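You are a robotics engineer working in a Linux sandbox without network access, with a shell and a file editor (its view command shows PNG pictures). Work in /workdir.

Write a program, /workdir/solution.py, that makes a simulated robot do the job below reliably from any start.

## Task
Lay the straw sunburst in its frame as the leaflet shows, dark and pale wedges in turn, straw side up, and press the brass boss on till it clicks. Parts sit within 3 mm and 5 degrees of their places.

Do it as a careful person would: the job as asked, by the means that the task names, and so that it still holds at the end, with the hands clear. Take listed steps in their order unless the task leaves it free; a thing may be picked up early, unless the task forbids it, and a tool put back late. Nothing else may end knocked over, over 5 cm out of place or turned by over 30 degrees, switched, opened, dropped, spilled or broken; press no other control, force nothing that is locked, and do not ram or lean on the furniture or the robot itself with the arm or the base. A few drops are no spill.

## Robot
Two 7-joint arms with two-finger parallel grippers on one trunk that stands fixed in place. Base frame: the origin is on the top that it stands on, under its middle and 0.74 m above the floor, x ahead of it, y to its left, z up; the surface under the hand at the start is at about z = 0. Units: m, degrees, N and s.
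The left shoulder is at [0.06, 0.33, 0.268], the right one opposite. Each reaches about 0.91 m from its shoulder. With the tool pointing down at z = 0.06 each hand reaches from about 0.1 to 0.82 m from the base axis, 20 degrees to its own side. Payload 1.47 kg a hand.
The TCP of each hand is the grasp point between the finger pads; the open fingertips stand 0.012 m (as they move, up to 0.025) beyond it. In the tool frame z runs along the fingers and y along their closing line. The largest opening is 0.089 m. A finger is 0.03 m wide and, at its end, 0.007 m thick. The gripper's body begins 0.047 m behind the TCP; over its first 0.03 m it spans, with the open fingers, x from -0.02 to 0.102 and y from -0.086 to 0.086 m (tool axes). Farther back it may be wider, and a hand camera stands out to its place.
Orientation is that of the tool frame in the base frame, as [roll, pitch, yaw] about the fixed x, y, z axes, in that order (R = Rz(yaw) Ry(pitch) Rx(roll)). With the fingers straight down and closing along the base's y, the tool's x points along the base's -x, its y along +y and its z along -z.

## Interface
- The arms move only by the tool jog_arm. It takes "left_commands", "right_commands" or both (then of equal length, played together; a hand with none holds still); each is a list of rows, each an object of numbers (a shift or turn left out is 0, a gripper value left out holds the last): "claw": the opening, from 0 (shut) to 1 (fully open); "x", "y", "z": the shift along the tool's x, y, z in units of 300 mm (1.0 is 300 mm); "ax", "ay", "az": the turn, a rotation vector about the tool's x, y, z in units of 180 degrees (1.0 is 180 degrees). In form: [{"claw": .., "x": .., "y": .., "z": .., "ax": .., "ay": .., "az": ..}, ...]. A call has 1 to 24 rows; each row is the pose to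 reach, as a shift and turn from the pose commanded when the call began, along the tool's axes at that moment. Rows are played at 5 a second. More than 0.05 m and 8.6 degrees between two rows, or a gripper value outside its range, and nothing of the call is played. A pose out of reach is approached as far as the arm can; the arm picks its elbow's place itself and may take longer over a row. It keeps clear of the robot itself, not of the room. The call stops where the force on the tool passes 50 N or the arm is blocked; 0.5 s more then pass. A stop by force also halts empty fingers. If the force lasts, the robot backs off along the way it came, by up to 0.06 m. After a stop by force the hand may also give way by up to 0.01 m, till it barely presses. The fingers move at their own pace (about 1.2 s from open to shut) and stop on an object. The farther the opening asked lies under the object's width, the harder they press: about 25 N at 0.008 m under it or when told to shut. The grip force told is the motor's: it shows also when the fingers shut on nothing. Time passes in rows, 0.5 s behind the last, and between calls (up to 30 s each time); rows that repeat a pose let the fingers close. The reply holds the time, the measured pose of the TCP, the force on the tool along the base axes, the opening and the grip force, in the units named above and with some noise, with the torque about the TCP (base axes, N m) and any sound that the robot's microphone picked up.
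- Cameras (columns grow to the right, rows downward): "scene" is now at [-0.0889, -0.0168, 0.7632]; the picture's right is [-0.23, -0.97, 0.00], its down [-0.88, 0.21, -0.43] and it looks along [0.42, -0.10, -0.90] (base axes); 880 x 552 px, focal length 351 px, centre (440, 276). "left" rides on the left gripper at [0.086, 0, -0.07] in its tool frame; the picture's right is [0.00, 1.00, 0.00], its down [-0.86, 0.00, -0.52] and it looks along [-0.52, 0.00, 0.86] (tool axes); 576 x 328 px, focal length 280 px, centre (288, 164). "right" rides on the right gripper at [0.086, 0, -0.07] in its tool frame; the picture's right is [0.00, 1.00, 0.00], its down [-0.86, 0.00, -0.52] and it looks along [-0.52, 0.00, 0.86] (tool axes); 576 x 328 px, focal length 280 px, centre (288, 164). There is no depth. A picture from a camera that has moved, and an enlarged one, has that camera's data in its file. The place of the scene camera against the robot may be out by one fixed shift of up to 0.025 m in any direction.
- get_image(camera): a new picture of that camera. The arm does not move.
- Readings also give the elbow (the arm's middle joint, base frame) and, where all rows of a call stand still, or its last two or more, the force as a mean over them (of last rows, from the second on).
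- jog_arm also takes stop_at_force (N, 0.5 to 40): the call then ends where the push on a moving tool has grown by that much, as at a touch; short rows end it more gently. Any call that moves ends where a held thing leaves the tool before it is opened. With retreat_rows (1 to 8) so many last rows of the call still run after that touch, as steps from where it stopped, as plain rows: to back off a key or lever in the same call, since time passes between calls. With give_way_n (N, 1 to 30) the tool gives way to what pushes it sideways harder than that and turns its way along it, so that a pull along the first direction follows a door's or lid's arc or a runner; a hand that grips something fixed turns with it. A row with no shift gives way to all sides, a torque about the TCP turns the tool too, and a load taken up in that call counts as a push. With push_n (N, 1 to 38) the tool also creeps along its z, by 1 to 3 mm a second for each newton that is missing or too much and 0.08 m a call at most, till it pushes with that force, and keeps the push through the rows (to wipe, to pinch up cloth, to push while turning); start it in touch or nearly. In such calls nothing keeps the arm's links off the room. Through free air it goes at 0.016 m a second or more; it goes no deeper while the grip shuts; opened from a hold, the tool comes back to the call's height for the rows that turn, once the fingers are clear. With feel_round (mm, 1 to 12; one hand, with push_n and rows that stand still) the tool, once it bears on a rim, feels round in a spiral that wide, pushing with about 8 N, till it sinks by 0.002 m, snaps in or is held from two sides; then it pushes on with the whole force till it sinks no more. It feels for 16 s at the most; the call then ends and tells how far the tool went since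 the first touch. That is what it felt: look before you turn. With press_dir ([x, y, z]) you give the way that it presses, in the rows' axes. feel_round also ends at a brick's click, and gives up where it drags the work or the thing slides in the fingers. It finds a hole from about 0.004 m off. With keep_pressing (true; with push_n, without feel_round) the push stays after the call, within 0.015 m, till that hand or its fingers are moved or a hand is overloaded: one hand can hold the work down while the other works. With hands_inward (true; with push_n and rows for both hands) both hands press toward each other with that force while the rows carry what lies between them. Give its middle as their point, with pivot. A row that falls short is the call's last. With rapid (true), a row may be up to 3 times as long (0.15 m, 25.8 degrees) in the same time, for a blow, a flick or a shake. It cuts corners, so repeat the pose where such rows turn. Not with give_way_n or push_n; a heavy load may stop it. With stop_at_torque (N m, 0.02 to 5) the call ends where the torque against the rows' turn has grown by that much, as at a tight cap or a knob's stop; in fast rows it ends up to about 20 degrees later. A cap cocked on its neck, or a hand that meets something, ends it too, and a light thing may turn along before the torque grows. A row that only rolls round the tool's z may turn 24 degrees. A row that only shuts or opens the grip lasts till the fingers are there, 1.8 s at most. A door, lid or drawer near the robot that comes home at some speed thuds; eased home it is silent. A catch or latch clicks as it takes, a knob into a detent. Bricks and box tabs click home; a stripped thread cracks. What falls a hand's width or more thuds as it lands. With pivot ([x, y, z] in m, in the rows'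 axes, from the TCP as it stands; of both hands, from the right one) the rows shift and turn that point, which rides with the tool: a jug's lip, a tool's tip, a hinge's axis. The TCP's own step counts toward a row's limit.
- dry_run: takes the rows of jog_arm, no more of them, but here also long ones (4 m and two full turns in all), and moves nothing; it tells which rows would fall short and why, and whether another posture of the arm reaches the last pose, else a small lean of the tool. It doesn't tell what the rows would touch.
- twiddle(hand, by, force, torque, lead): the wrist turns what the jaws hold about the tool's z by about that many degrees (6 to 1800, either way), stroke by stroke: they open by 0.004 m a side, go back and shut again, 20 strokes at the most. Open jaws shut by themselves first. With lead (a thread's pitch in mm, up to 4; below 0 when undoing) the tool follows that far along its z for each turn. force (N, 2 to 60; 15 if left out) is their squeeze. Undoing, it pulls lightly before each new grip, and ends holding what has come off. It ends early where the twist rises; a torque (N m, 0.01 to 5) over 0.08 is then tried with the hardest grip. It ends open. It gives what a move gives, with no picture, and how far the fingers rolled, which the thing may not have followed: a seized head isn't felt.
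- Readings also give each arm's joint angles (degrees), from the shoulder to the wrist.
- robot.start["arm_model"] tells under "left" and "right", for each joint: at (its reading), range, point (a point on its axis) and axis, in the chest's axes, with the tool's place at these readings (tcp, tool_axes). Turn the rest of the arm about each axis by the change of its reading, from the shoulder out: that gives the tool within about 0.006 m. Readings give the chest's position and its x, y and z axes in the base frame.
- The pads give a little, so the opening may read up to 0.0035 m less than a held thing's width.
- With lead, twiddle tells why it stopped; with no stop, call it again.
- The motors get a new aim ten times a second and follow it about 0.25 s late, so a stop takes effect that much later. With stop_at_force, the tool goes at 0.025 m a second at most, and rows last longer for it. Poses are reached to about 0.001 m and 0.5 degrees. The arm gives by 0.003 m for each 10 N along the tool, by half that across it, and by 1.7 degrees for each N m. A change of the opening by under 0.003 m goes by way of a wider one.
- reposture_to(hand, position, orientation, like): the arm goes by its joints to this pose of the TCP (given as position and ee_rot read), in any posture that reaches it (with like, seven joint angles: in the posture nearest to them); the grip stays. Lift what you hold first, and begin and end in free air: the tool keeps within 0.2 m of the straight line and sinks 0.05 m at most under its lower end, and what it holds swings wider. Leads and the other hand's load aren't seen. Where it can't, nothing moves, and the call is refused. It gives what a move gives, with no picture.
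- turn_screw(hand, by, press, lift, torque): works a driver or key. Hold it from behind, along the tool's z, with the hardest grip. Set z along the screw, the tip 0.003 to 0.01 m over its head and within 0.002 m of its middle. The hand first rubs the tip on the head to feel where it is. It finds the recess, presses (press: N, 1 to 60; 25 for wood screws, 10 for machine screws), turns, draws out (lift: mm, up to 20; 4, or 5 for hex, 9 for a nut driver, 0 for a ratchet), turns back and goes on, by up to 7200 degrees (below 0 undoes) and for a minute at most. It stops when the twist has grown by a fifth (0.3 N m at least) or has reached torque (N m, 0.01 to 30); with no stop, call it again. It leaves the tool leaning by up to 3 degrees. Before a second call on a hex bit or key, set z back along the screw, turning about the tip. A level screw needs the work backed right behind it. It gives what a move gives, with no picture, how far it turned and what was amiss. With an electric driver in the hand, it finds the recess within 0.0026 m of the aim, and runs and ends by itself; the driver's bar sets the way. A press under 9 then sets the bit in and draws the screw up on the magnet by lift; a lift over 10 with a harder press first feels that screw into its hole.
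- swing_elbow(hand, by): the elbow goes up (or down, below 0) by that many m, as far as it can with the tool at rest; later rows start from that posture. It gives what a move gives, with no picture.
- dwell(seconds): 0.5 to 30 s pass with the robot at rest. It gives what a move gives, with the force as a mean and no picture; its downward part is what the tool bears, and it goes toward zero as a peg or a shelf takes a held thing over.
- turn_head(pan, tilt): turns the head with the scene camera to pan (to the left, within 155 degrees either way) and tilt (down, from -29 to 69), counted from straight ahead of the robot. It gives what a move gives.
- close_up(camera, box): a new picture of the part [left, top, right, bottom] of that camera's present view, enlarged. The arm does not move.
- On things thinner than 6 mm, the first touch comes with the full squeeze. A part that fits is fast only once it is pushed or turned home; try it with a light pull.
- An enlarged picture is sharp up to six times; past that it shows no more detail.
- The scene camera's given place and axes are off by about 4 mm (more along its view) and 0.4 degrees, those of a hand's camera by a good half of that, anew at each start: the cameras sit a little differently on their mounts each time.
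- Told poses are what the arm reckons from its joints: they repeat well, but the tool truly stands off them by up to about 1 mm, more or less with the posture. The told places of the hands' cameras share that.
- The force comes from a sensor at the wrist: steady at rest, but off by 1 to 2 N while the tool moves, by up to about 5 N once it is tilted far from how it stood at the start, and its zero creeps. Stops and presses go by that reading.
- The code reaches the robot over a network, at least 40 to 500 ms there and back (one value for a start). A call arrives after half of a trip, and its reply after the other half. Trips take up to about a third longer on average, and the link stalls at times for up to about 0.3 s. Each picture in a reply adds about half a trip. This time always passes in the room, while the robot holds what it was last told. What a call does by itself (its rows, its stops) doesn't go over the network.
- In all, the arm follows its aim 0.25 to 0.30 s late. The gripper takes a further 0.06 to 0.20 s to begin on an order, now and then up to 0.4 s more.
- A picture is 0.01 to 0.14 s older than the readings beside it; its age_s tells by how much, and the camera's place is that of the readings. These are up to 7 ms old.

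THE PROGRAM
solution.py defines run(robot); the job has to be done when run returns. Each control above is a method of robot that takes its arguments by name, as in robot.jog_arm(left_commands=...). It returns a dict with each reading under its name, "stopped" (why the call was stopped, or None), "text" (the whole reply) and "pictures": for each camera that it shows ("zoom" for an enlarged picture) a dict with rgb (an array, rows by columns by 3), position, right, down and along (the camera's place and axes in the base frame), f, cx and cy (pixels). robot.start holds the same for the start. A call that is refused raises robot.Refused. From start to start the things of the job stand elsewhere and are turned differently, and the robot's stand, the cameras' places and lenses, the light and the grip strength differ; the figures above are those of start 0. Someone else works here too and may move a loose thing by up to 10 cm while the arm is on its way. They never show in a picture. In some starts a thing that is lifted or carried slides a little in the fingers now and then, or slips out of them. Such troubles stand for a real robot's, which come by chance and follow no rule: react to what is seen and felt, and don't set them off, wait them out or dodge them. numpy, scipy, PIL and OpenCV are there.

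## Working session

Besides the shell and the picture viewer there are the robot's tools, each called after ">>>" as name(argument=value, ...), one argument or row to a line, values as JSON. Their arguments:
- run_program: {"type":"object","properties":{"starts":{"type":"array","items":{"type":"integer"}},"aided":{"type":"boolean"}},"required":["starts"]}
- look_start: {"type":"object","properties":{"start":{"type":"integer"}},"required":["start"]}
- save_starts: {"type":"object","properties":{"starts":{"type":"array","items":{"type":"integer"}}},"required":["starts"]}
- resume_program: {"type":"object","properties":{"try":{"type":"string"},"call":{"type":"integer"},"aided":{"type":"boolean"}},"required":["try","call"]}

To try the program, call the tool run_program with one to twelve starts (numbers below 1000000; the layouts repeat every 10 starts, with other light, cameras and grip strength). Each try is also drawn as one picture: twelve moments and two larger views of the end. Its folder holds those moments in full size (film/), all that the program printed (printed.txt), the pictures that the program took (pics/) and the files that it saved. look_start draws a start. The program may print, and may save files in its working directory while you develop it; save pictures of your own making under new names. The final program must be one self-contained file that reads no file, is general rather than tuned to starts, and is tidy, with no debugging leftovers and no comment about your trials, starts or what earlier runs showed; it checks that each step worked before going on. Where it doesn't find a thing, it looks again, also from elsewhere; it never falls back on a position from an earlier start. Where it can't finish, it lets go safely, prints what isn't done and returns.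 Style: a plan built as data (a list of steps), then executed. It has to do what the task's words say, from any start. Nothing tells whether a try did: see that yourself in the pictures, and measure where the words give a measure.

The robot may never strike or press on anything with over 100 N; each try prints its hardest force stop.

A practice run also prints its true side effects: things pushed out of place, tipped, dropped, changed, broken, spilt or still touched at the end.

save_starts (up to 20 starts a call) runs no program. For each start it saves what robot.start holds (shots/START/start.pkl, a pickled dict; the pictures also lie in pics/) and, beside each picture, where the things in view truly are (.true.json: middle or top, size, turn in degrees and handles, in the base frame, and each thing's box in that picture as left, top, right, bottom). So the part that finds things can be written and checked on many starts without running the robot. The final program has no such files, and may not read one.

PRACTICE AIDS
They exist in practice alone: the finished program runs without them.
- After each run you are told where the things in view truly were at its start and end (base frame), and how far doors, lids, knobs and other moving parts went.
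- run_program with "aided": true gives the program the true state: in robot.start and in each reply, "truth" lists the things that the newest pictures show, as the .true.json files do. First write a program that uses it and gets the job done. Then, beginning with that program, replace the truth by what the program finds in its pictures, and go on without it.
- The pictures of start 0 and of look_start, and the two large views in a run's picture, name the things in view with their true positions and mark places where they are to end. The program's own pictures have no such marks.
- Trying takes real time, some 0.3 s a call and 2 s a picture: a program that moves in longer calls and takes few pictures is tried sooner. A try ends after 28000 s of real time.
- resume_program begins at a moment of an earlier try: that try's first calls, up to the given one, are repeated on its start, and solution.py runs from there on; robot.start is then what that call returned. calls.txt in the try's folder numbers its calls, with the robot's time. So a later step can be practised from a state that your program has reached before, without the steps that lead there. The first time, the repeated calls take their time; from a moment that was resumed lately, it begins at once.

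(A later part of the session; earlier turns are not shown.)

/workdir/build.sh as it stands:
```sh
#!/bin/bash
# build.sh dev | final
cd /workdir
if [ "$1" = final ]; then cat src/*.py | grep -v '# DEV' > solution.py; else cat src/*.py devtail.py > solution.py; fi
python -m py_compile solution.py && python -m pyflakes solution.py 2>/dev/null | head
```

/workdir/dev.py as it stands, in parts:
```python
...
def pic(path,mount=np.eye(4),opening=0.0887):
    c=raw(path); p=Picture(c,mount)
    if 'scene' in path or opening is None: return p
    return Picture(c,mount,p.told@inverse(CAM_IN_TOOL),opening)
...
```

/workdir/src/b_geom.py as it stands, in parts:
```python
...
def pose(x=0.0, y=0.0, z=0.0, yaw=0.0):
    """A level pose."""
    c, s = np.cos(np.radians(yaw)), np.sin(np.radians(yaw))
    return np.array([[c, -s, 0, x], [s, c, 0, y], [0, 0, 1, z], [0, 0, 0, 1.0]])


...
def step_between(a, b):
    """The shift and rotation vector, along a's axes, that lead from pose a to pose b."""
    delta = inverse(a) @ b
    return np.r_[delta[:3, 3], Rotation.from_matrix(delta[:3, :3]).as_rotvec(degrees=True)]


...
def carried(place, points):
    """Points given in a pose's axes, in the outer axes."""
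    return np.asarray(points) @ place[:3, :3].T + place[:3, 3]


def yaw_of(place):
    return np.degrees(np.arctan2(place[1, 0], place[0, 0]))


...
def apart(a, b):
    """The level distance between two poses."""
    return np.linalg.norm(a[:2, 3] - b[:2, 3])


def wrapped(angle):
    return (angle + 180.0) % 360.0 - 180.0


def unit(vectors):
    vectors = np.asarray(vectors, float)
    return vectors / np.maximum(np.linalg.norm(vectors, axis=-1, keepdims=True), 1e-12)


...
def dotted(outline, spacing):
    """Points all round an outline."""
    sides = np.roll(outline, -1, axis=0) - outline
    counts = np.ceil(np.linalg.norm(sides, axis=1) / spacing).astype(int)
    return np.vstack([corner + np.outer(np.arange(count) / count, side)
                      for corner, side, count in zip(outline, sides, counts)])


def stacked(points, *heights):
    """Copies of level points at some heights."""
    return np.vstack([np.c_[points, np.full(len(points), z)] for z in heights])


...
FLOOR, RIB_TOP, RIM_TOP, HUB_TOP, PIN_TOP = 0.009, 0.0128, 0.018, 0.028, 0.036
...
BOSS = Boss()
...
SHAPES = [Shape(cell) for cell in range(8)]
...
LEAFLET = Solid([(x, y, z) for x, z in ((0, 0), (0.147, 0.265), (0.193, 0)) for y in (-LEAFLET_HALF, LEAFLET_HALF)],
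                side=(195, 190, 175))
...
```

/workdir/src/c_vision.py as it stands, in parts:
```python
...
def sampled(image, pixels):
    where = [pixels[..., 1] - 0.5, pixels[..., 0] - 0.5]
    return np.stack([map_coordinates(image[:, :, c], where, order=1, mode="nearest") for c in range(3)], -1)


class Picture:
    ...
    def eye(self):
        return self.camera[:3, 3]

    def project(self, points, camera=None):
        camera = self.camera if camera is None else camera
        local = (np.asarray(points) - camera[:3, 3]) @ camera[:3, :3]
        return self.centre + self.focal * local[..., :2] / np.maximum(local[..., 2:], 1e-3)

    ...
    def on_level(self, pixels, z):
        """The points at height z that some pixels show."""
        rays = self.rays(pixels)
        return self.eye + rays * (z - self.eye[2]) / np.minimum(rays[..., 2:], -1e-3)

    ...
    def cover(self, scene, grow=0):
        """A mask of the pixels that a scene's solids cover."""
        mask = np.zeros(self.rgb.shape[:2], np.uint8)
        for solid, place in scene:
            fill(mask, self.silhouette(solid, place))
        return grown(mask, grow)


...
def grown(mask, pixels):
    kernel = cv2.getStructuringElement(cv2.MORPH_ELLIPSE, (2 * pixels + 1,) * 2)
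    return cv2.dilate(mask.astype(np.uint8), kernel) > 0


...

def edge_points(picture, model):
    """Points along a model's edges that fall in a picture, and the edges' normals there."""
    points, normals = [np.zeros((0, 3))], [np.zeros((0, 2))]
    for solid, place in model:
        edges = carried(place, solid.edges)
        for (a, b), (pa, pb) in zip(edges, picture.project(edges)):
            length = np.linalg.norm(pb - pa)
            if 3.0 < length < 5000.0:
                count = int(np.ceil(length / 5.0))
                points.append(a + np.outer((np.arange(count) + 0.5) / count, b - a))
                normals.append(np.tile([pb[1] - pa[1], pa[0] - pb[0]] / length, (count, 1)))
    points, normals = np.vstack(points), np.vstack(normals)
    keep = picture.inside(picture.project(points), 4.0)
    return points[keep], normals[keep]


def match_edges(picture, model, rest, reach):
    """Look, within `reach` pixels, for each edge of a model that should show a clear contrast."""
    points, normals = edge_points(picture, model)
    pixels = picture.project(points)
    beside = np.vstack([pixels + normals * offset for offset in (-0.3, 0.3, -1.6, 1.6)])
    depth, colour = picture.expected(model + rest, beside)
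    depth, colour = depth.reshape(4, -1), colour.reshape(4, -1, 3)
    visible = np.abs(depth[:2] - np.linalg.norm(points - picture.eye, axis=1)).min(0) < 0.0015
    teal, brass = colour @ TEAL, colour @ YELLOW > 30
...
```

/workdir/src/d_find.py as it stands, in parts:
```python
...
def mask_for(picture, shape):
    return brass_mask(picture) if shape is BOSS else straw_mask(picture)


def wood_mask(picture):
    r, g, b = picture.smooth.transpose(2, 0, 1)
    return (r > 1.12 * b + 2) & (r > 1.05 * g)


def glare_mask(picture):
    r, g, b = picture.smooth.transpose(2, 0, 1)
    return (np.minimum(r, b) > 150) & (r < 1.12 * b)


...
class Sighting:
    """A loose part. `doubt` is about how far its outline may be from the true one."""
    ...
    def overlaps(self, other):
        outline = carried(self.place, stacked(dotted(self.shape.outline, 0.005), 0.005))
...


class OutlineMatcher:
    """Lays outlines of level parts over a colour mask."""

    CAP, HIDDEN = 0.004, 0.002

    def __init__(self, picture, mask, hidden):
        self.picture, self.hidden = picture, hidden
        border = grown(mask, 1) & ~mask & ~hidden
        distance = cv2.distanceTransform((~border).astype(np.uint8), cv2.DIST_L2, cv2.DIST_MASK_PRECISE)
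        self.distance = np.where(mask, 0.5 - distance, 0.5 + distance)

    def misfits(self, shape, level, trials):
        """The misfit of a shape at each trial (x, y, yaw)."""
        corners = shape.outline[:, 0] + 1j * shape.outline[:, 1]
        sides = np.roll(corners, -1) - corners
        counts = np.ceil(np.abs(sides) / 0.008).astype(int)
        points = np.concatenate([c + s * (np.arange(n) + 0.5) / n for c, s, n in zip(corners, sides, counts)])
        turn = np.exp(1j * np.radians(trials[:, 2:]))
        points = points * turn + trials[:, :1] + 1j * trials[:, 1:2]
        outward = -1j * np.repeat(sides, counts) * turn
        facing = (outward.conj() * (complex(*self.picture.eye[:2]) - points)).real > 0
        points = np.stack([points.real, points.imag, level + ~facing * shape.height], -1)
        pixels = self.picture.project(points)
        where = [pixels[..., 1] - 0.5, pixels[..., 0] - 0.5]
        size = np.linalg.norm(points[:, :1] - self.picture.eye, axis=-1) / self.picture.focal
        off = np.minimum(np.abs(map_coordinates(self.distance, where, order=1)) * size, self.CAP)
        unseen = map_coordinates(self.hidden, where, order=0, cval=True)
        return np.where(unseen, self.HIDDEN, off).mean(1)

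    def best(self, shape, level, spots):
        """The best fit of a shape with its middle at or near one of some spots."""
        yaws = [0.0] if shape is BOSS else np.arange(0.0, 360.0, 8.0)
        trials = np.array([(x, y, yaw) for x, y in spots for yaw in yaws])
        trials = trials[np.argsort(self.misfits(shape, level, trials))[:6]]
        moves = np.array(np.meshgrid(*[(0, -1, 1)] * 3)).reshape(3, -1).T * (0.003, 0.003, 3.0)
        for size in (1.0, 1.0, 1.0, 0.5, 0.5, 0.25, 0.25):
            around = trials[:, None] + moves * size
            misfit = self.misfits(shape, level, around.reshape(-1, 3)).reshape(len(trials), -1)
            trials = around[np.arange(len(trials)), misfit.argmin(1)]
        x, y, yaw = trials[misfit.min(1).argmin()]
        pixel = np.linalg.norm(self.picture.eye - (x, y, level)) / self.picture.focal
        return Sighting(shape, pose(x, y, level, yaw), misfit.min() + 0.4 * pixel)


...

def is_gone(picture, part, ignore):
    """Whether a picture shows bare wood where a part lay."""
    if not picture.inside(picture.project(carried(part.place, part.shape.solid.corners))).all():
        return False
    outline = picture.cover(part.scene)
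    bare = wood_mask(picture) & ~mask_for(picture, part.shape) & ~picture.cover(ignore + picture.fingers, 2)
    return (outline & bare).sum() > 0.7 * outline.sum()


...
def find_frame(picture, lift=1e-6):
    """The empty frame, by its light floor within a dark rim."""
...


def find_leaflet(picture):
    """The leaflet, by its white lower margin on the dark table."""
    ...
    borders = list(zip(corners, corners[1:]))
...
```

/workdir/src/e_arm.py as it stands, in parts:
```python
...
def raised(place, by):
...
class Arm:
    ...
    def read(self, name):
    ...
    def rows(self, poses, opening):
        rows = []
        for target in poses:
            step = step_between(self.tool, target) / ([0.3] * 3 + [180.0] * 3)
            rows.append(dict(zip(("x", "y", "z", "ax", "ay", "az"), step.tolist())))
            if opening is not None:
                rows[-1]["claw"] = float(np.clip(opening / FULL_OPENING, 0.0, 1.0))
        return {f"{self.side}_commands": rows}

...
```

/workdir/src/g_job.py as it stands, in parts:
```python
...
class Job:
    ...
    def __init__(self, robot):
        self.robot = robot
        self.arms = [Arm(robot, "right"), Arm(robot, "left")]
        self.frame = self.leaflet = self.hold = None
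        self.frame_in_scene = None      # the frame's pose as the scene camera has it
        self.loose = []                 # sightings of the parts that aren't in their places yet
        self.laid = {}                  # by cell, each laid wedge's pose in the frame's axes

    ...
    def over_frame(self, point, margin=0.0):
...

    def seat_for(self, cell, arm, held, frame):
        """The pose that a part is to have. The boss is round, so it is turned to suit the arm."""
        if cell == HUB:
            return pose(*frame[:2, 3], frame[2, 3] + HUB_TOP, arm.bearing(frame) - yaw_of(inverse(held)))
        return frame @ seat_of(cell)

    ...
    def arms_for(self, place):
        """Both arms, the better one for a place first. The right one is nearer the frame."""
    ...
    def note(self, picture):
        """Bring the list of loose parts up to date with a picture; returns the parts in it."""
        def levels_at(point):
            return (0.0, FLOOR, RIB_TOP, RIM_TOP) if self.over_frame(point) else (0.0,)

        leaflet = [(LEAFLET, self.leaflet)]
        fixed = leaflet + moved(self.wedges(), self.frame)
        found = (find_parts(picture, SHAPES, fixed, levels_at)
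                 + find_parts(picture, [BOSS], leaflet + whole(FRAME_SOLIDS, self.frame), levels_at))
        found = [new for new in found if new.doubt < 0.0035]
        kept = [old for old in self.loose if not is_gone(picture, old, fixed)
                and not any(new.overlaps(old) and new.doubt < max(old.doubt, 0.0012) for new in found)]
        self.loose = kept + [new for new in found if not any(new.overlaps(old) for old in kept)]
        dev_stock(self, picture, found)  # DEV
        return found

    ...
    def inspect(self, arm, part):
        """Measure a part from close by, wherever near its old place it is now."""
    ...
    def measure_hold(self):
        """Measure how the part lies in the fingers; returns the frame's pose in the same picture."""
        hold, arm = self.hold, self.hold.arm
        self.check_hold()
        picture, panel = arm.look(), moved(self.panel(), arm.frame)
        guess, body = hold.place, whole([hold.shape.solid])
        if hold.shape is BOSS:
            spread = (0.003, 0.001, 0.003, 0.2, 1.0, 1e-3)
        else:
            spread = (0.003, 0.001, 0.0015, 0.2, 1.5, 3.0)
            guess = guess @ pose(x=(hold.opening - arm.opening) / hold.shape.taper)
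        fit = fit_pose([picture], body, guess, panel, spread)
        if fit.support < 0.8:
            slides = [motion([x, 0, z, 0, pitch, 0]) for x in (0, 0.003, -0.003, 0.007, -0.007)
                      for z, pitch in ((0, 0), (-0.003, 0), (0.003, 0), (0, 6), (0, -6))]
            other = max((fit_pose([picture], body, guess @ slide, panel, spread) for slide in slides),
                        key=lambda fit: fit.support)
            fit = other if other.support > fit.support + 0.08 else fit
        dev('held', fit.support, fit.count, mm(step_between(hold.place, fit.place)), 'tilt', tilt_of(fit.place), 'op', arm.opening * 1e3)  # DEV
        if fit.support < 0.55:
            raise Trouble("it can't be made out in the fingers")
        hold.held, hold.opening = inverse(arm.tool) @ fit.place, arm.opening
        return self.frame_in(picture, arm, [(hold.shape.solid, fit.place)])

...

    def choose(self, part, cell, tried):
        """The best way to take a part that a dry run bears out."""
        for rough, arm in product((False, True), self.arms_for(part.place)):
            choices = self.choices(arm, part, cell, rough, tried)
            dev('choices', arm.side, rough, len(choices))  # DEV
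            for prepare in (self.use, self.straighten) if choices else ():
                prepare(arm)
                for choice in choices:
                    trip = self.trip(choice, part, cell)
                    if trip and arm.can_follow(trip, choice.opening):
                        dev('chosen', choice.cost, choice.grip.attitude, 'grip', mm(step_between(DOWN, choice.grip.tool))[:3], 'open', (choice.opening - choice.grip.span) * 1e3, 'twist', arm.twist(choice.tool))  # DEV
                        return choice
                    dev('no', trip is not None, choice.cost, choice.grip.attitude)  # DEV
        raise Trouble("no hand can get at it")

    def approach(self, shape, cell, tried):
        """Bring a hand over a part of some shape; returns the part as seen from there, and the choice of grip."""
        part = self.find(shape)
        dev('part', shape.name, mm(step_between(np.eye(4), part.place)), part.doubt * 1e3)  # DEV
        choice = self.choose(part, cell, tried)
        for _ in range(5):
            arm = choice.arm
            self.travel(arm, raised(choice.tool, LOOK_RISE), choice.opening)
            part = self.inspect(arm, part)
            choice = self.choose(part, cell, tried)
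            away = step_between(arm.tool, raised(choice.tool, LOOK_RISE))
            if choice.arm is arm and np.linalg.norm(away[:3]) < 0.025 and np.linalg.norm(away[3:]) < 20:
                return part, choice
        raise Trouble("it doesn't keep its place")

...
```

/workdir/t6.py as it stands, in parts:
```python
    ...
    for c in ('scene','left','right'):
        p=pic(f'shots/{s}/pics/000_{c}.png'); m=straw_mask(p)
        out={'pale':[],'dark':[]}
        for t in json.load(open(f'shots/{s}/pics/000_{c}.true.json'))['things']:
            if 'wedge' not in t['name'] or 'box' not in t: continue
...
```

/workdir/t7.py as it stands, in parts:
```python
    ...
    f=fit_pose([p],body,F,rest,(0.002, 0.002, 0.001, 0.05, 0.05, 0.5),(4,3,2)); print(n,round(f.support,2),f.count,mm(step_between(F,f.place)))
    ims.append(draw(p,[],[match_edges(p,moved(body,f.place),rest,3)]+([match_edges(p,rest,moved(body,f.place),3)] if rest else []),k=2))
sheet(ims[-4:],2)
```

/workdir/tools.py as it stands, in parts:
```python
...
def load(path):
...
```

View /workdir/tmp/b.png

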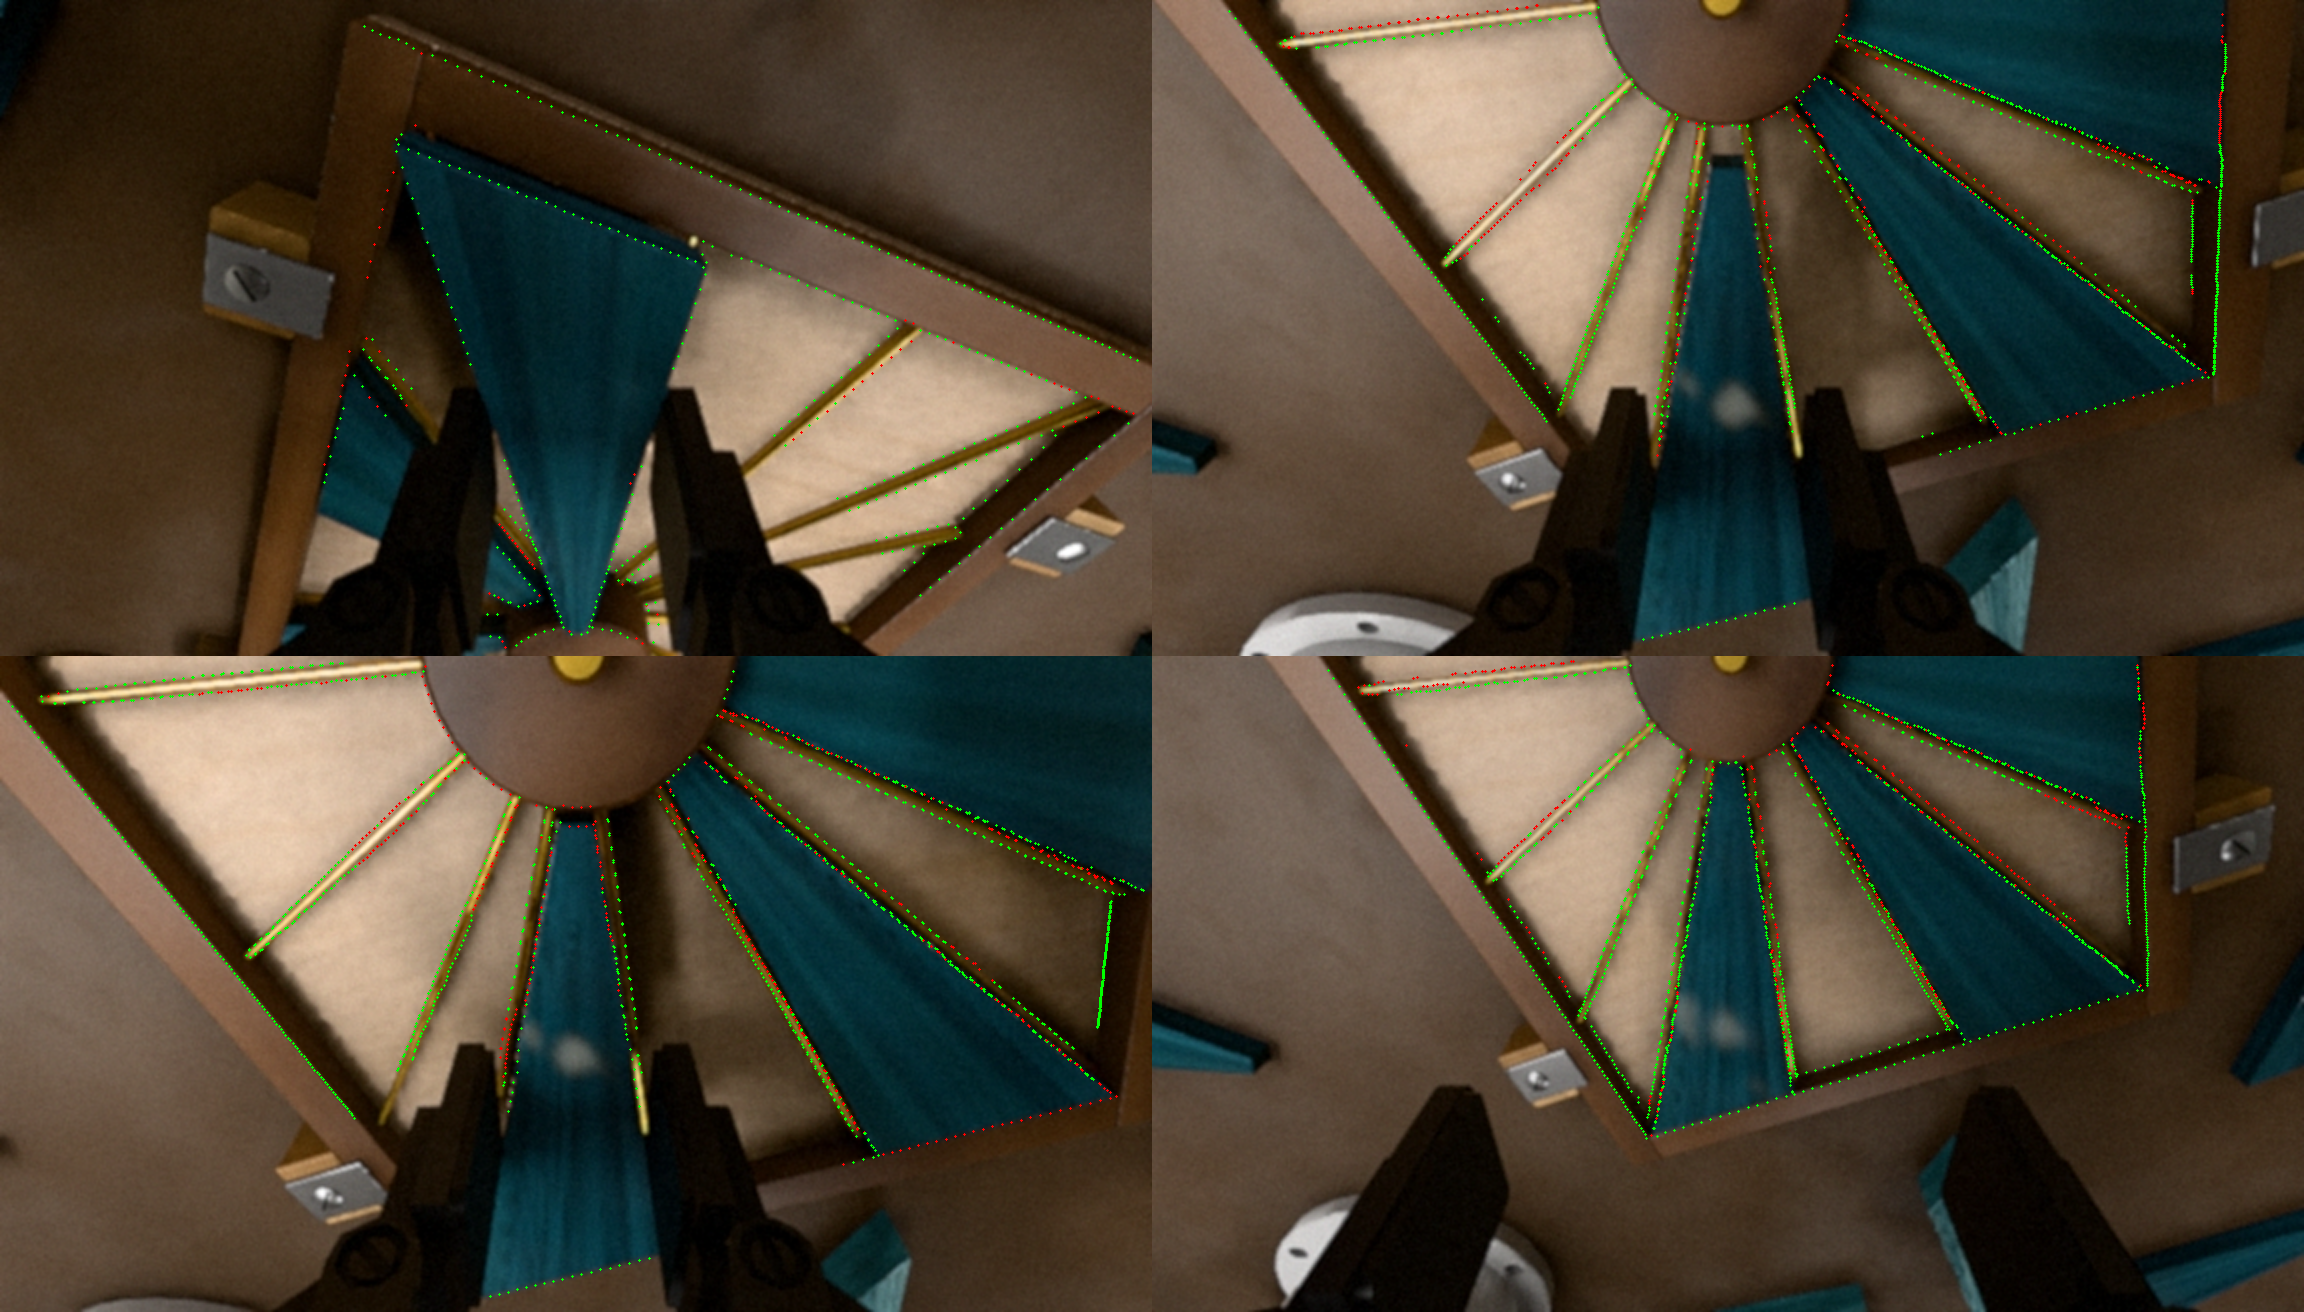

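```bash
cd /workdir && python - <<'EOF'
def sub(path, old, new):
    s=open(path).read()
    assert s.count(old)==1, (path, s.count(old), old[:60])
    open(path,'w').write(s.replace(old,new))
V='src/c_vision.py'
s=open(V).read()
a=s.index('def edge_points('); b=s.index('def match_edges(')
s=s[:a]+'''def edge_points(picture, model):
    """Points along a model's edges that fall in a picture, and the edges' normals there."""
    edges = np.vstack([carried(place, solid.edges) for solid, place in model])
    spans = edges[:, 1] - edges[:, 0]
    spacing = 4.0 * np.linalg.norm(edges.mean(1) - picture.eye, axis=1) / picture.focal
    counts = np.ceil(np.linalg.norm(spans, axis=1) / spacing).astype(int)
    shares = np.concatenate([(np.arange(count) + 0.5) / count for count in counts])
    points = np.repeat(edges[:, 0], counts, axis=0) + np.repeat(spans, counts, axis=0) * shares[:, None]
    pixels = picture.project(points)
    tangents = picture.project(points + np.repeat(spans / counts[:, None], counts, axis=0)) - pixels
    keep = picture.inside(pixels, 4.0) & (np.linalg.norm(tangents, axis=1) > 1.5)
    return points[keep], unit(tangents[keep, ::-1] * (1, -1))


'''+s[b:]
open(V,'w').write(s)

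F='src/d_find.py'
s=open(F).read()
a=s.index('class OutlineMatcher'); b=s.index('def is_gone(')
s=s[:a]+'''class OutlineMatcher:
    """Lays outlines of level parts over a colour mask."""

    CAP, HIDDEN = 0.004, 0.002

    def __init__(self, picture, mask, hidden):
        self.picture, self.mask, self.hidden = picture, mask, hidden
        border = grown(mask, 1) & ~mask & ~hidden
        distance = cv2.distanceTransform((~border).astype(np.uint8), cv2.DIST_L2, cv2.DIST_MASK_PRECISE)
        self.distance = np.where(mask, 0.5 - distance, 0.5 + distance)

    def misfits(self, shape, level, trials):
        """The misfit of a shape at each trial (x, y, yaw), and the share of its outline that is hidden."""
        corners = shape.outline[:, 0] + 1j * shape.outline[:, 1]
        sides = np.roll(corners, -1) - corners
        counts = np.ceil(np.abs(sides) / 0.008).astype(int)
        points = np.concatenate([c + s * (np.arange(n) + 0.5) / n for c, s, n in zip(corners, sides, counts)])
        turn = np.exp(1j * np.radians(trials[:, 2:]))
        points = points * turn + trials[:, :1] + 1j * trials[:, 1:2]
        outward = -1j * np.repeat(sides, counts) * turn
        facing = (outward.conj() * (complex(*self.picture.eye[:2]) - points)).real > 0
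        points = np.stack([points.real, points.imag, level + ~facing * shape.height], -1)
        pixels = self.picture.project(points)
        where = [pixels[..., 1] - 0.5, pixels[..., 0] - 0.5]
        size = np.linalg.norm(points[:, :1] - self.picture.eye, axis=-1) / self.picture.focal
        off = np.minimum(np.abs(map_coordinates(self.distance, where, order=1)) * size, self.CAP)
        unseen = map_coordinates(self.hidden, where, order=0, cval=True)
        return np.where(unseen, self.HIDDEN, off).mean(1), unseen.mean(1)

    def off_tone(self, shape, place):
        """From 0 to 1, how far a wedge's top is too pale or too dark for its shape."""
        pixels = self.picture.project(carried(place, stacked(dotted(0.6 * shape.outline, 0.004), shape.height)))
        colours = sampled(self.picture.smooth, pixels)[map_coordinates(self.mask, pixels.T[::-1] - 0.5, order=0)]
        if shape is BOSS or not len(colours):
            return 0.0
        paleness = np.median(colours[:, 0] / colours[:, 1]) - 0.5
        return np.clip(-10 * paleness if shape.pale else 10 * paleness, 0.0, 1.0)

    def best(self, shape, level, spots):
        """The best fit of a shape with its middle at or near one of some spots."""
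        yaws = [0.0] if shape is BOSS else np.arange(0.0, 360.0, 8.0)
        trials = np.array([(x, y, yaw) for x, y in spots for yaw in yaws])
        trials = trials[np.argsort(self.misfits(shape, level, trials)[0])[:6]]
        moves = np.array(list(product((0, -1, 1), repeat=3))) * (0.003, 0.003, 3.0)
        for size in (1.0, 1.0, 1.0, 0.5, 0.5, 0.25, 0.25):
            around = trials[:, None] + moves * size
            misfit = self.misfits(shape, level, around.reshape(-1, 3))[0].reshape(len(trials), -1)
            trials = around[np.arange(len(trials)), misfit.argmin(1)]
        misfit, hidden = self.misfits(shape, level, trials)
        x, y, yaw = trials[misfit.argmin()]
        place = pose(x, y, level, yaw)
        pixel = np.linalg.norm(self.picture.eye - place[:3, 3]) / self.picture.focal
        sighting = Sighting(shape, place, misfit.min() + 0.4 * pixel + 0.001 * self.off_tone(shape, place))
        return sighting, hidden[misfit.argmin()]


def find_parts(picture, shapes, ignore, levels_at):
    """The parts of some shapes (wedges, or the boss) in a picture, but for what `ignore` covers.

    levels_at(point) gives the heights at which a part may lie there.
    """
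    covered = picture.cover(ignore + picture.fingers, 2)
    mask = mask_for(picture, shapes[0]) & ~covered
    glare = grown(glare_mask(picture), 2) & ~mask
    matcher, wood = OutlineMatcher(picture, mask, covered | glare), wood_mask(picture)
    found, left = [], mask.copy()
    joined = mask | (glare & grown(mask, int(0.008 * picture.focal / picture.eye[2])))
    count, labels = cv2.connectedComponents(joined.astype(np.uint8))
    for label in np.flatnonzero(np.bincount(labels[mask], minlength=count) >= 12):
        blob = labels == label
        ring = grown(blob, 5) & ~grown(blob, 2) & ~matcher.hidden
        if (ring & wood).sum() <= 0.5 * ring.sum():
            continue
        for _ in range(3):
            points = picture.on_level(np.argwhere(blob & left)[:, ::-1] + 0.5, 0.007)
            area = (np.linalg.norm(points - picture.eye, axis=1) ** 2).sum() / picture.focal ** 2
            if not 0.0004 < area < 0.014 or len(points) < 12:
                break
            middle = points.mean(0)
            spots = np.vstack([np.unique(np.round(points[:, :2] / 0.008), axis=0) * 0.008, middle[:2]])
            spots = spots[np.argsort(np.linalg.norm(spots - middle[:2], axis=1))[:25 if area < 0.005 else 200]]
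            fits = [matcher.best(shape, level, spots) for shape in shapes for level in levels_at(middle)]
            if not fits:
                break
            best, hidden = min(fits, key=lambda fit: fit[0].doubt)
            inside = picture.cover(best.scene) & ~matcher.hidden
            if (inside & left).sum() <= 0.6 * inside.sum():
                break
            left &= ~grown(inside, 2)
            if best.doubt < 0.0037:
                found.append(Sighting(best.shape, best.place, best.doubt + 0.004 * hidden))
    return found


'''+s[b:]
open(F,'w').write(s)

J='src/g_job.py'
sub(J,'''        def levels_at(point):
            return (0.0, FLOOR, RIB_TOP, RIM_TOP) if self.over_frame(point) else (0.0,)

        leaflet =''','''        leaflet =''')
sub(J,'''fixed, levels_at)''','''fixed, self.levels_at)''')
sub(J,'''self.frame), levels_at))
        found = [new for new in found if new.doubt < 0.0035]
''','''self.frame), self.levels_at))
''')
sub(J,'''    def seat_for(self''','''    def levels_at(self, point):
        """The heights at which a part may lie at a point; none where the hands can't get."""
        if point[0] < -0.2 or all(apart(pose(*point), arm.base) > 0.8 for arm in self.arms):
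            return ()
        return (0.0, FLOOR, RIB_TOP, RIM_TOP) if self.over_frame(point) else (0.0,)

    def seat_for(self''')
sub(J,'''    def choose(self, part, cell, tried):
        """The best way to take a part that a dry run bears out."""
        for rough, arm in product((False, True), self.arms_for(part.place)):
            choices = self.choices(arm, part, cell, rough, tried)
''','''    def choose(self, part, cell, tried, before=None):
        """The best way to take a part that a dry run bears out, keeping to an earlier choice if that is good."""
        kinds = list(product((False, True), self.arms_for(part.place)))
        if before:
            kinds.sort(key=lambda kind: kind != (before.grip.rough, before.arm))
        for rough, arm in kinds:
            choices = self.choices(arm, part, cell, rough, tried)
            if before:
                choices.sort(key=lambda choice: choice.cost - 2 * (choice.grip.attitude == before.grip.attitude))
''')
sub(J,'''            part = self.inspect(arm, part)
            choice = self.choose(part, cell, tried)
''','''            old, part = part, self.inspect(arm, part)
            choice = self.choose(part, cell, tried, choice if part.overlaps(old) else None)
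''')
sub(J,'spread = (0.003, 0.001, 0.0015, 0.2, 1.5, 3.0)','spread = (0.003, 0.001, 0.001, 0.2, 0.8, 3.0)')
sub('src/e_arm.py','''        rows = []
        for target in poses:
            step = step_between(self.tool, target) / ([0.3] * 3 + [180.0] * 3)
            rows.append(dict(zip(("x", "y", "z", "ax", "ay", "az"), step.tolist())))
''','''        rows, turn = [], np.zeros(3)
        for target in poses:
            shift, short = np.split(step_between(self.tool, target), 2)
            turn = short + 360 * unit(short) * round((turn - short) @ unit(short) / 360)
            rows.append(dict(zip(("x", "y", "z", "ax", "ay", "az"), np.r_[shift / 0.3, turn / 180].tolist())))
''')
EOF
cat > t2.py <<'EOF'
from dev import *
def kind(sh): return {0:.062,1:.088,2:.128,3:.129,4:.107,5:.129,6:.128,7:.088}[SHAPES.index(sh)]
def lv(p): return (0.0,) if p[0]>-.2 and min(np.hypot(p[0]-.06,p[1]-.33),np.hypot(p[0]-.06,p[1]+.33))<.8 else ()
for s in range(10):
    truth=[t for c in ('scene','left','right') for t in json.load(open(f'shots/{s}/pics/000_{c}.true.json'))['things']]
    for c in ('scene','left','right'):
        p=pic(f'shots/{s}/pics/000_{c}.png'); t=time.time()
        if c=='scene':
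            fr=find_frame(p,.03)
            if fr is not None: p.camera=raised(p.camera,-fr[2,3])
            lf=find_leaflet(p); ign=[(LEAFLET,lf)] if lf is not None else []
        t=time.time()
        F=find_parts(p,SHAPES,ign,lv); B=find_parts(p,[BOSS],ign,lv); dt=time.time()-t
        good=[];bad=[]
        for f in F:
            mid=carried(f.place,np.r_[(f.shape.outline.max(0)+f.shape.outline.min(0))/2,0])
            tr=min(truth,key=lambda t:np.linalg.norm(t['centre'][:2]-mid[:2])); d=np.linalg.norm(tr['centre'][:2]-mid[:2])
            ok=d<.04 and tr['size'][0]==kind(f.shape) and abs(wrapped(tr['yaw']-yaw_of(f.place)))<12
            (good if ok else bad).append(round(f.doubt*1e3,1) if ok else (round(f.doubt*1e3,1),mid[:2].round(2).tolist()))
        print(s,c,round(dt,1),'good',np.sort(good),'bad',[(float(a),b) for a,b in bad],'boss',[(round(float(b.doubt)*1e3,1),b.place[:2,3].round(2).tolist()) for b in B])
EOF
python t2.py; python t7.py | head -8; python t5.py | tail -12
```

```text
0 scene 1.1 good [1.4 1.7 1.7 2.  2.1 2.2 2.2 2.5 2.5 2.6 2.6 2.8 3.  4.4] bad [(5.2, [0.22, -0.43])] boss [(2.1, [0.44, -0.0])]
0 left 0.4 good [1.3 1.4 1.4 1.5 2. ] bad [] boss [(2.3, [0.45, -0.01])]
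0 right 0.5 good [1.2 1.3 1.4 3.2 4.9] bad [(6.0, [0.46, -0.45]), (5.2, [0.51, 0.41])] boss [(1.5, [0.45, -0.01])]
1 scene 1.2 good [1.3 1.4 1.4 1.4 1.5 1.5 1.6 1.7 1.7 1.7 2.  2.1 2.1 2.2 2.9] bad [] boss [(2.1, [0.47, -0.23])]
1 left 0.5 good [1.1 1.2 1.5 1.6 3.5 3.7] bad [(5.2, [0.43, 0.79])] boss []
1 right 0.5 good [1.  1.  1.5 2.1 4.2] bad [] boss [(1.6, [0.46, -0.24])]
2 scene 1.4 good [1.4 1.4 1.5 1.6 1.6 1.6 1.7 1.8 1.8 1.8 1.9 2.  2.1 2.1 2.2 2.5] bad [] boss [(1.8, [0.53, -0.15])]
2 left 0.3 good [1.2 1.2 1.5] bad [] boss []
2 right 0.6 good [1.2 1.8 2.  2.  2.  2.3 4. ] bad [] boss [(1.3, [0.53, -0.15])]
3 scene 1.1 good [1.3 1.5 1.7 1.9 1.9 1.9 1.9 2.3 2.3 2.4 2.5 2.6 2.7 3.  4. ] bad [] boss [(2.0, [0.49, -0.25])]
3 left 0.3 good [1.1 1.1 1.5 1.8] bad [] boss []
3 right 0.7 good [1.7 2.  2.1 2.2 2.8 3. ] bad [] boss [(1.6, [0.48, -0.25])]
4 scene 1.1 good [1.1 1.4 1.5 1.7 1.9 2.  2.  2.1 2.1 2.2 2.2 2.4 3.1 4. ] bad [] boss [(1.9, [0.52, -0.15])]
4 left 0.3 good [2.6 2.8 3.3 4.5] bad [] boss []
4 right 0.8 good [1.1 1.5 1.8 1.8 1.9 2.1 3.5 3.7 3.9] bad [(6.2, [0.41, -0.39])] boss [(1.6, [0.52, -0.14])]
5 scene 1.0 good [1.9 2.2 2.4 2.5 2.5 2.5 2.6 2.6 2.6 2.7 2.9 3. ] bad [] boss [(2.7, [0.5, -0.11])]
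5 left 0.4 good [0.9 1.  1.4 1.4 1.8] bad [(4.5, [0.46, 0.75])] boss [(2.4, [0.49, -0.11])]
5 right 0.3 good [1.8 1.9 2.2] bad [] boss [(1.1, [0.5, -0.11])]
6 scene 1.0 good [1.2 1.4 1.5 1.6 1.6 1.7 1.9 1.9 1.9 2.  2.  2.2 2.4] bad [(2.5, [0.56, -0.68])] boss [(2.0, [0.49, -0.18])]
6 left 0.4 good [0.9 1.  1.2 2.9 3.8] bad [(5.1, [0.48, 0.73])] boss []
6 right 0.6 good [1.2 1.4 1.9 2.  2.1 2.2] bad [] boss [(1.3, [0.49, -0.18])]
7 scene 1.1 good [1.4 1.7 1.8 1.9 1.9 2.  2.2 2.3 2.4 2.4 2.5 2.9 2.9 3.3] bad [] boss [(2.6, [0.48, -0.2])]
7 left 0.3 good [1.1 1.3 2.3] bad [] boss []
7 right 0.6 good [1.2 2.2 2.4 3.9 4.  4.4 4.7] bad [] boss [(1.2, [0.48, -0.2])]
8 scene 0.9 good [1.5 1.6 1.6 2.  2.  2.1 2.2 2.3 2.4 2.7 2.7] bad [] boss [(2.3, [0.49, -0.21])]
8 left 0.2 good [1.4] bad [] boss []
8 right 0.3 good [1.  1.6 1.9 4.1] bad [] boss [(1.0, [0.49, -0.21])]
9 scene 1.2 good [1.9 1.9 2.4 2.5 2.5 2.8 2.8 2.9 2.9 3.6 3.9 4.4 6. ] bad [(2.5, [0.44, -0.36])] boss [(2.1, [0.55, 0.07])]
9 left 0.4 good [1.5 1.9 3.5 4.3] bad [] boss [(2.5, [0.55, 0.07])]
9 right 0.4 good [2.4 2.8 3.6 3.7] bad [(5.5, [0.57, -0.53])] boss [(1.7, [0.55, 0.07])]
left 0.7854588796185935 4613 [ 300.58 -139.43    0.      0.     -0.     -0.16] [ 0.78  0.13  4.8  -0.07 -0.04 -0.03]
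right 0.8652445369406868 4989 [ 300.56 -140.23   -0.     -0.     -0.     -0.22] [-0.25  0.87 -0.37  0.01 -0.03 -0.01]
   held 0.81 117 [ 1.58  0.02 -0.64  0.05  0.54 -0.13]
072_right 0.75 699 [-0.01  0.18 -0.12 -0.01 -0.04 -0.01]
   held 0.67 102 [ 1.96  0.03 -0.49  0.03  0.01  0.02]
078_right 0.66 567 [ 0.03  0.27 -0.11 -0.02 -0.06  0.  ]
087_right 0.74 1019 [-0.05  0.49 -0.11 -0.01 -0.02 -0.02]
   held 0.87 124 [-1.18 -0.11 -0.28 -0.04  1.26 -0.32]
shots/0/pics 1.7 18.5 (array([ 289.79, -136.  ,   -0.56]), 0.96, 150) (array([ 520.5 , -153.2 ,    0.22,   -0.42]), array([ 0.07,  0.01, -0.23]), 0.86, 118)
shots/1/pics 1.7 17.9 (array([ 306.79, -135.04,   -0.42]), 0.93, 202) (array([ 546.29, -136.32,    1.58,   -0.49]), array([-0.  , -0.  ,  0.02]), 0.96, 108)
shots/2/pics 1.8 17.5 (array([ 348.65, -192.59,    0.13]), 0.97, 170) (array([ 588.28, -192.27,    0.25,    0.27]), array([ 0.06,  0.12, -0.45]), 0.79, 117)
shots/3/pics 1.7 7.4 (array([ 350.72, -196.41,   -0.26]), 0.96, 192) (array([ 567.71, -248.28,   -0.04,    0.38]), array([-0.01, -0.01,  0.02]), 0.9, 129)
shots/4/pics 1.7 15.6 (array([344.43, -91.55,  -0.29]), 0.96, 165) (array([586.65, -36.24,   0.64,  -2.2 ]), array([ 0.07,  0.08, -0.3 ]), 0.91, 135)
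shots/5/pics 1.7 19.0 (array([ 357.12, -188.94,    0.24]), 0.93, 143) (array([ 591.49, -117.55,   -0.29,    3.84]), array([ 0.12,  0.02, -0.57]), 0.93, 126)
shots/6/pics 1.8 17.1 (array([ 352.09, -192.24,    0.19]), 0.95, 208) (array([ 589.74, -179.07,   -0.56,    0.01]), array([ 0.05,  0.24, -0.43]), 0.73, 106)
shots/7/pics 1.7 23.9 (array([ 349.55, -186.65,    0.14]), 0.96, 136) (array([ 589.71, -186.12,    0.14,    0.19]), array([ 0.06,  0.03, -0.38]), 0.83, 104)
shots/8/pics 1.7 19.8 (array([ 348.04, -140.79,    0.21]), 0.96, 145) (array([581.73, -75.57,   0.79,   0.32]), array([ 0.12, -0.03, -0.4 ]), 0.91, 117)
shots/9/pics 1.7 18.0 (array([ 351.28, -184.9 ,    0.13]), 0.94, 134) (array([ 586.01, -228.12,   -0.24,    0.69]), array([ 0.05,  0.01, -0.24]), 0.91, 126)
runs/011_sta 1.7 17.3 (array([ 306.5 , -134.64,   -0.48]), 0.91, 215) (array([ 545.73, -135.9 ,    1.81,   -0.49]), array([-0.  , -0.  ,  0.03]), 1.0, 115)
runs/010_sta 1.8 17.1 (array([ 306.62, -134.65,   -0.52]), 0.92, 218) (array([ 545.76, -135.93,    1.91,   -0.49]), array([-0.  , -0.  ,  0.01]), 1.0, 115)
```

```bash
cd /workdir && sed -i 's/sheet(ims\[-4:\],2)/sheet([ims[i] for i in (0,1,4,6)],2)/; s/draw(p,\[\],\[match_edges(p,moved(body,f.place),rest,3)\]+/draw(p,rest,[]+/' t7.py && python t7.py >/dev/null && ./build.sh dev
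```

```text
(no output)
```

View /workdir/tmp/a.png

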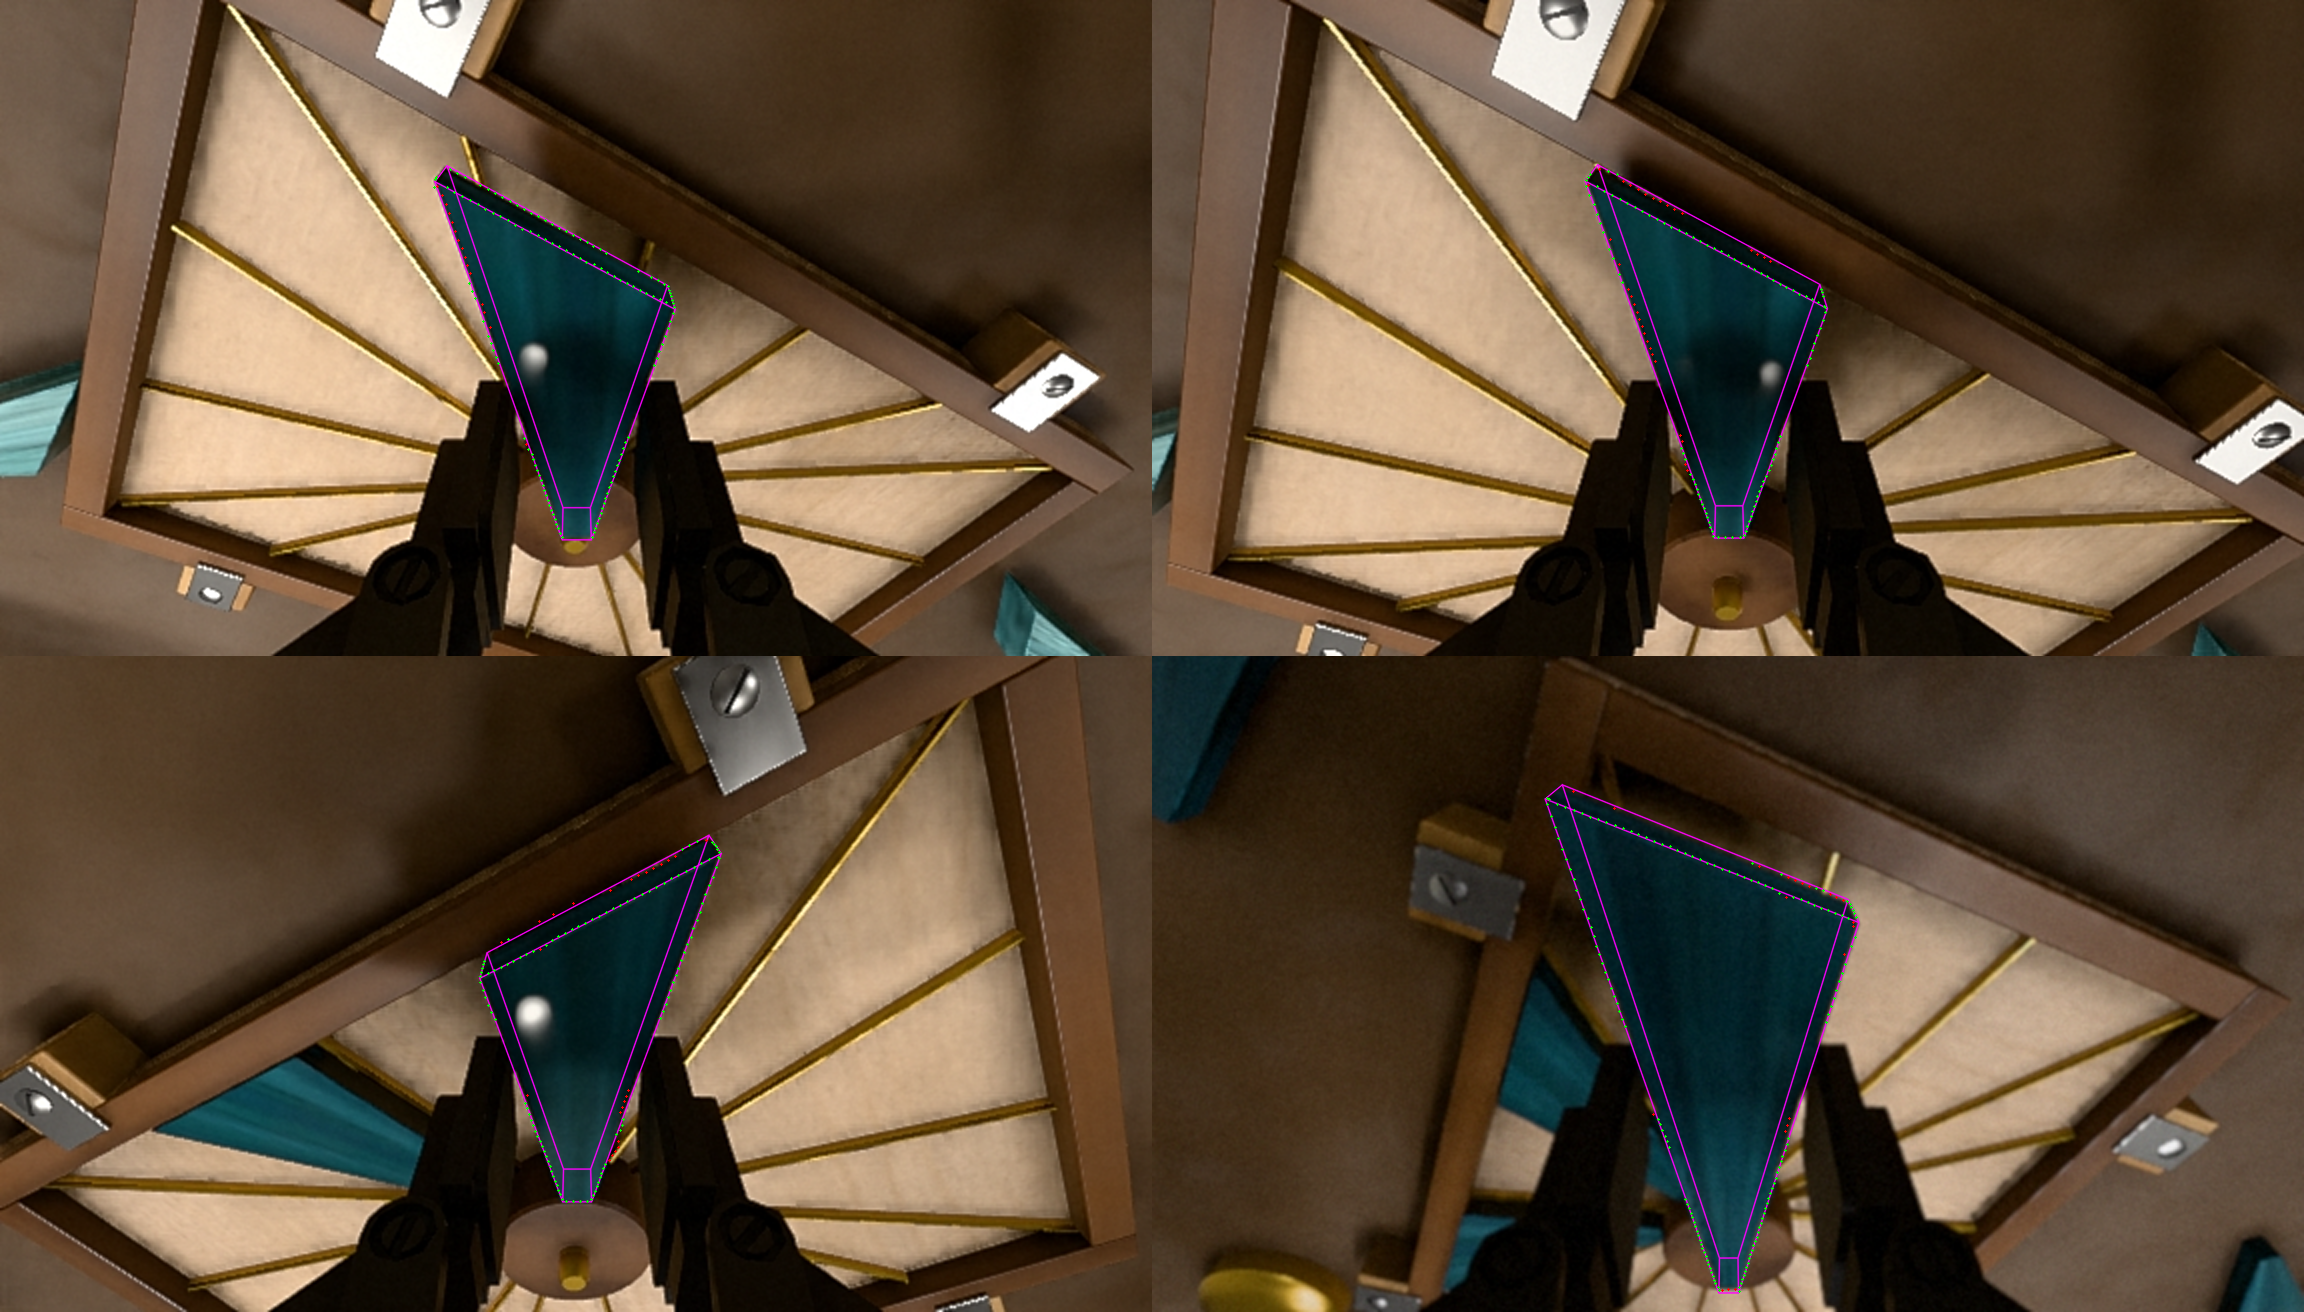

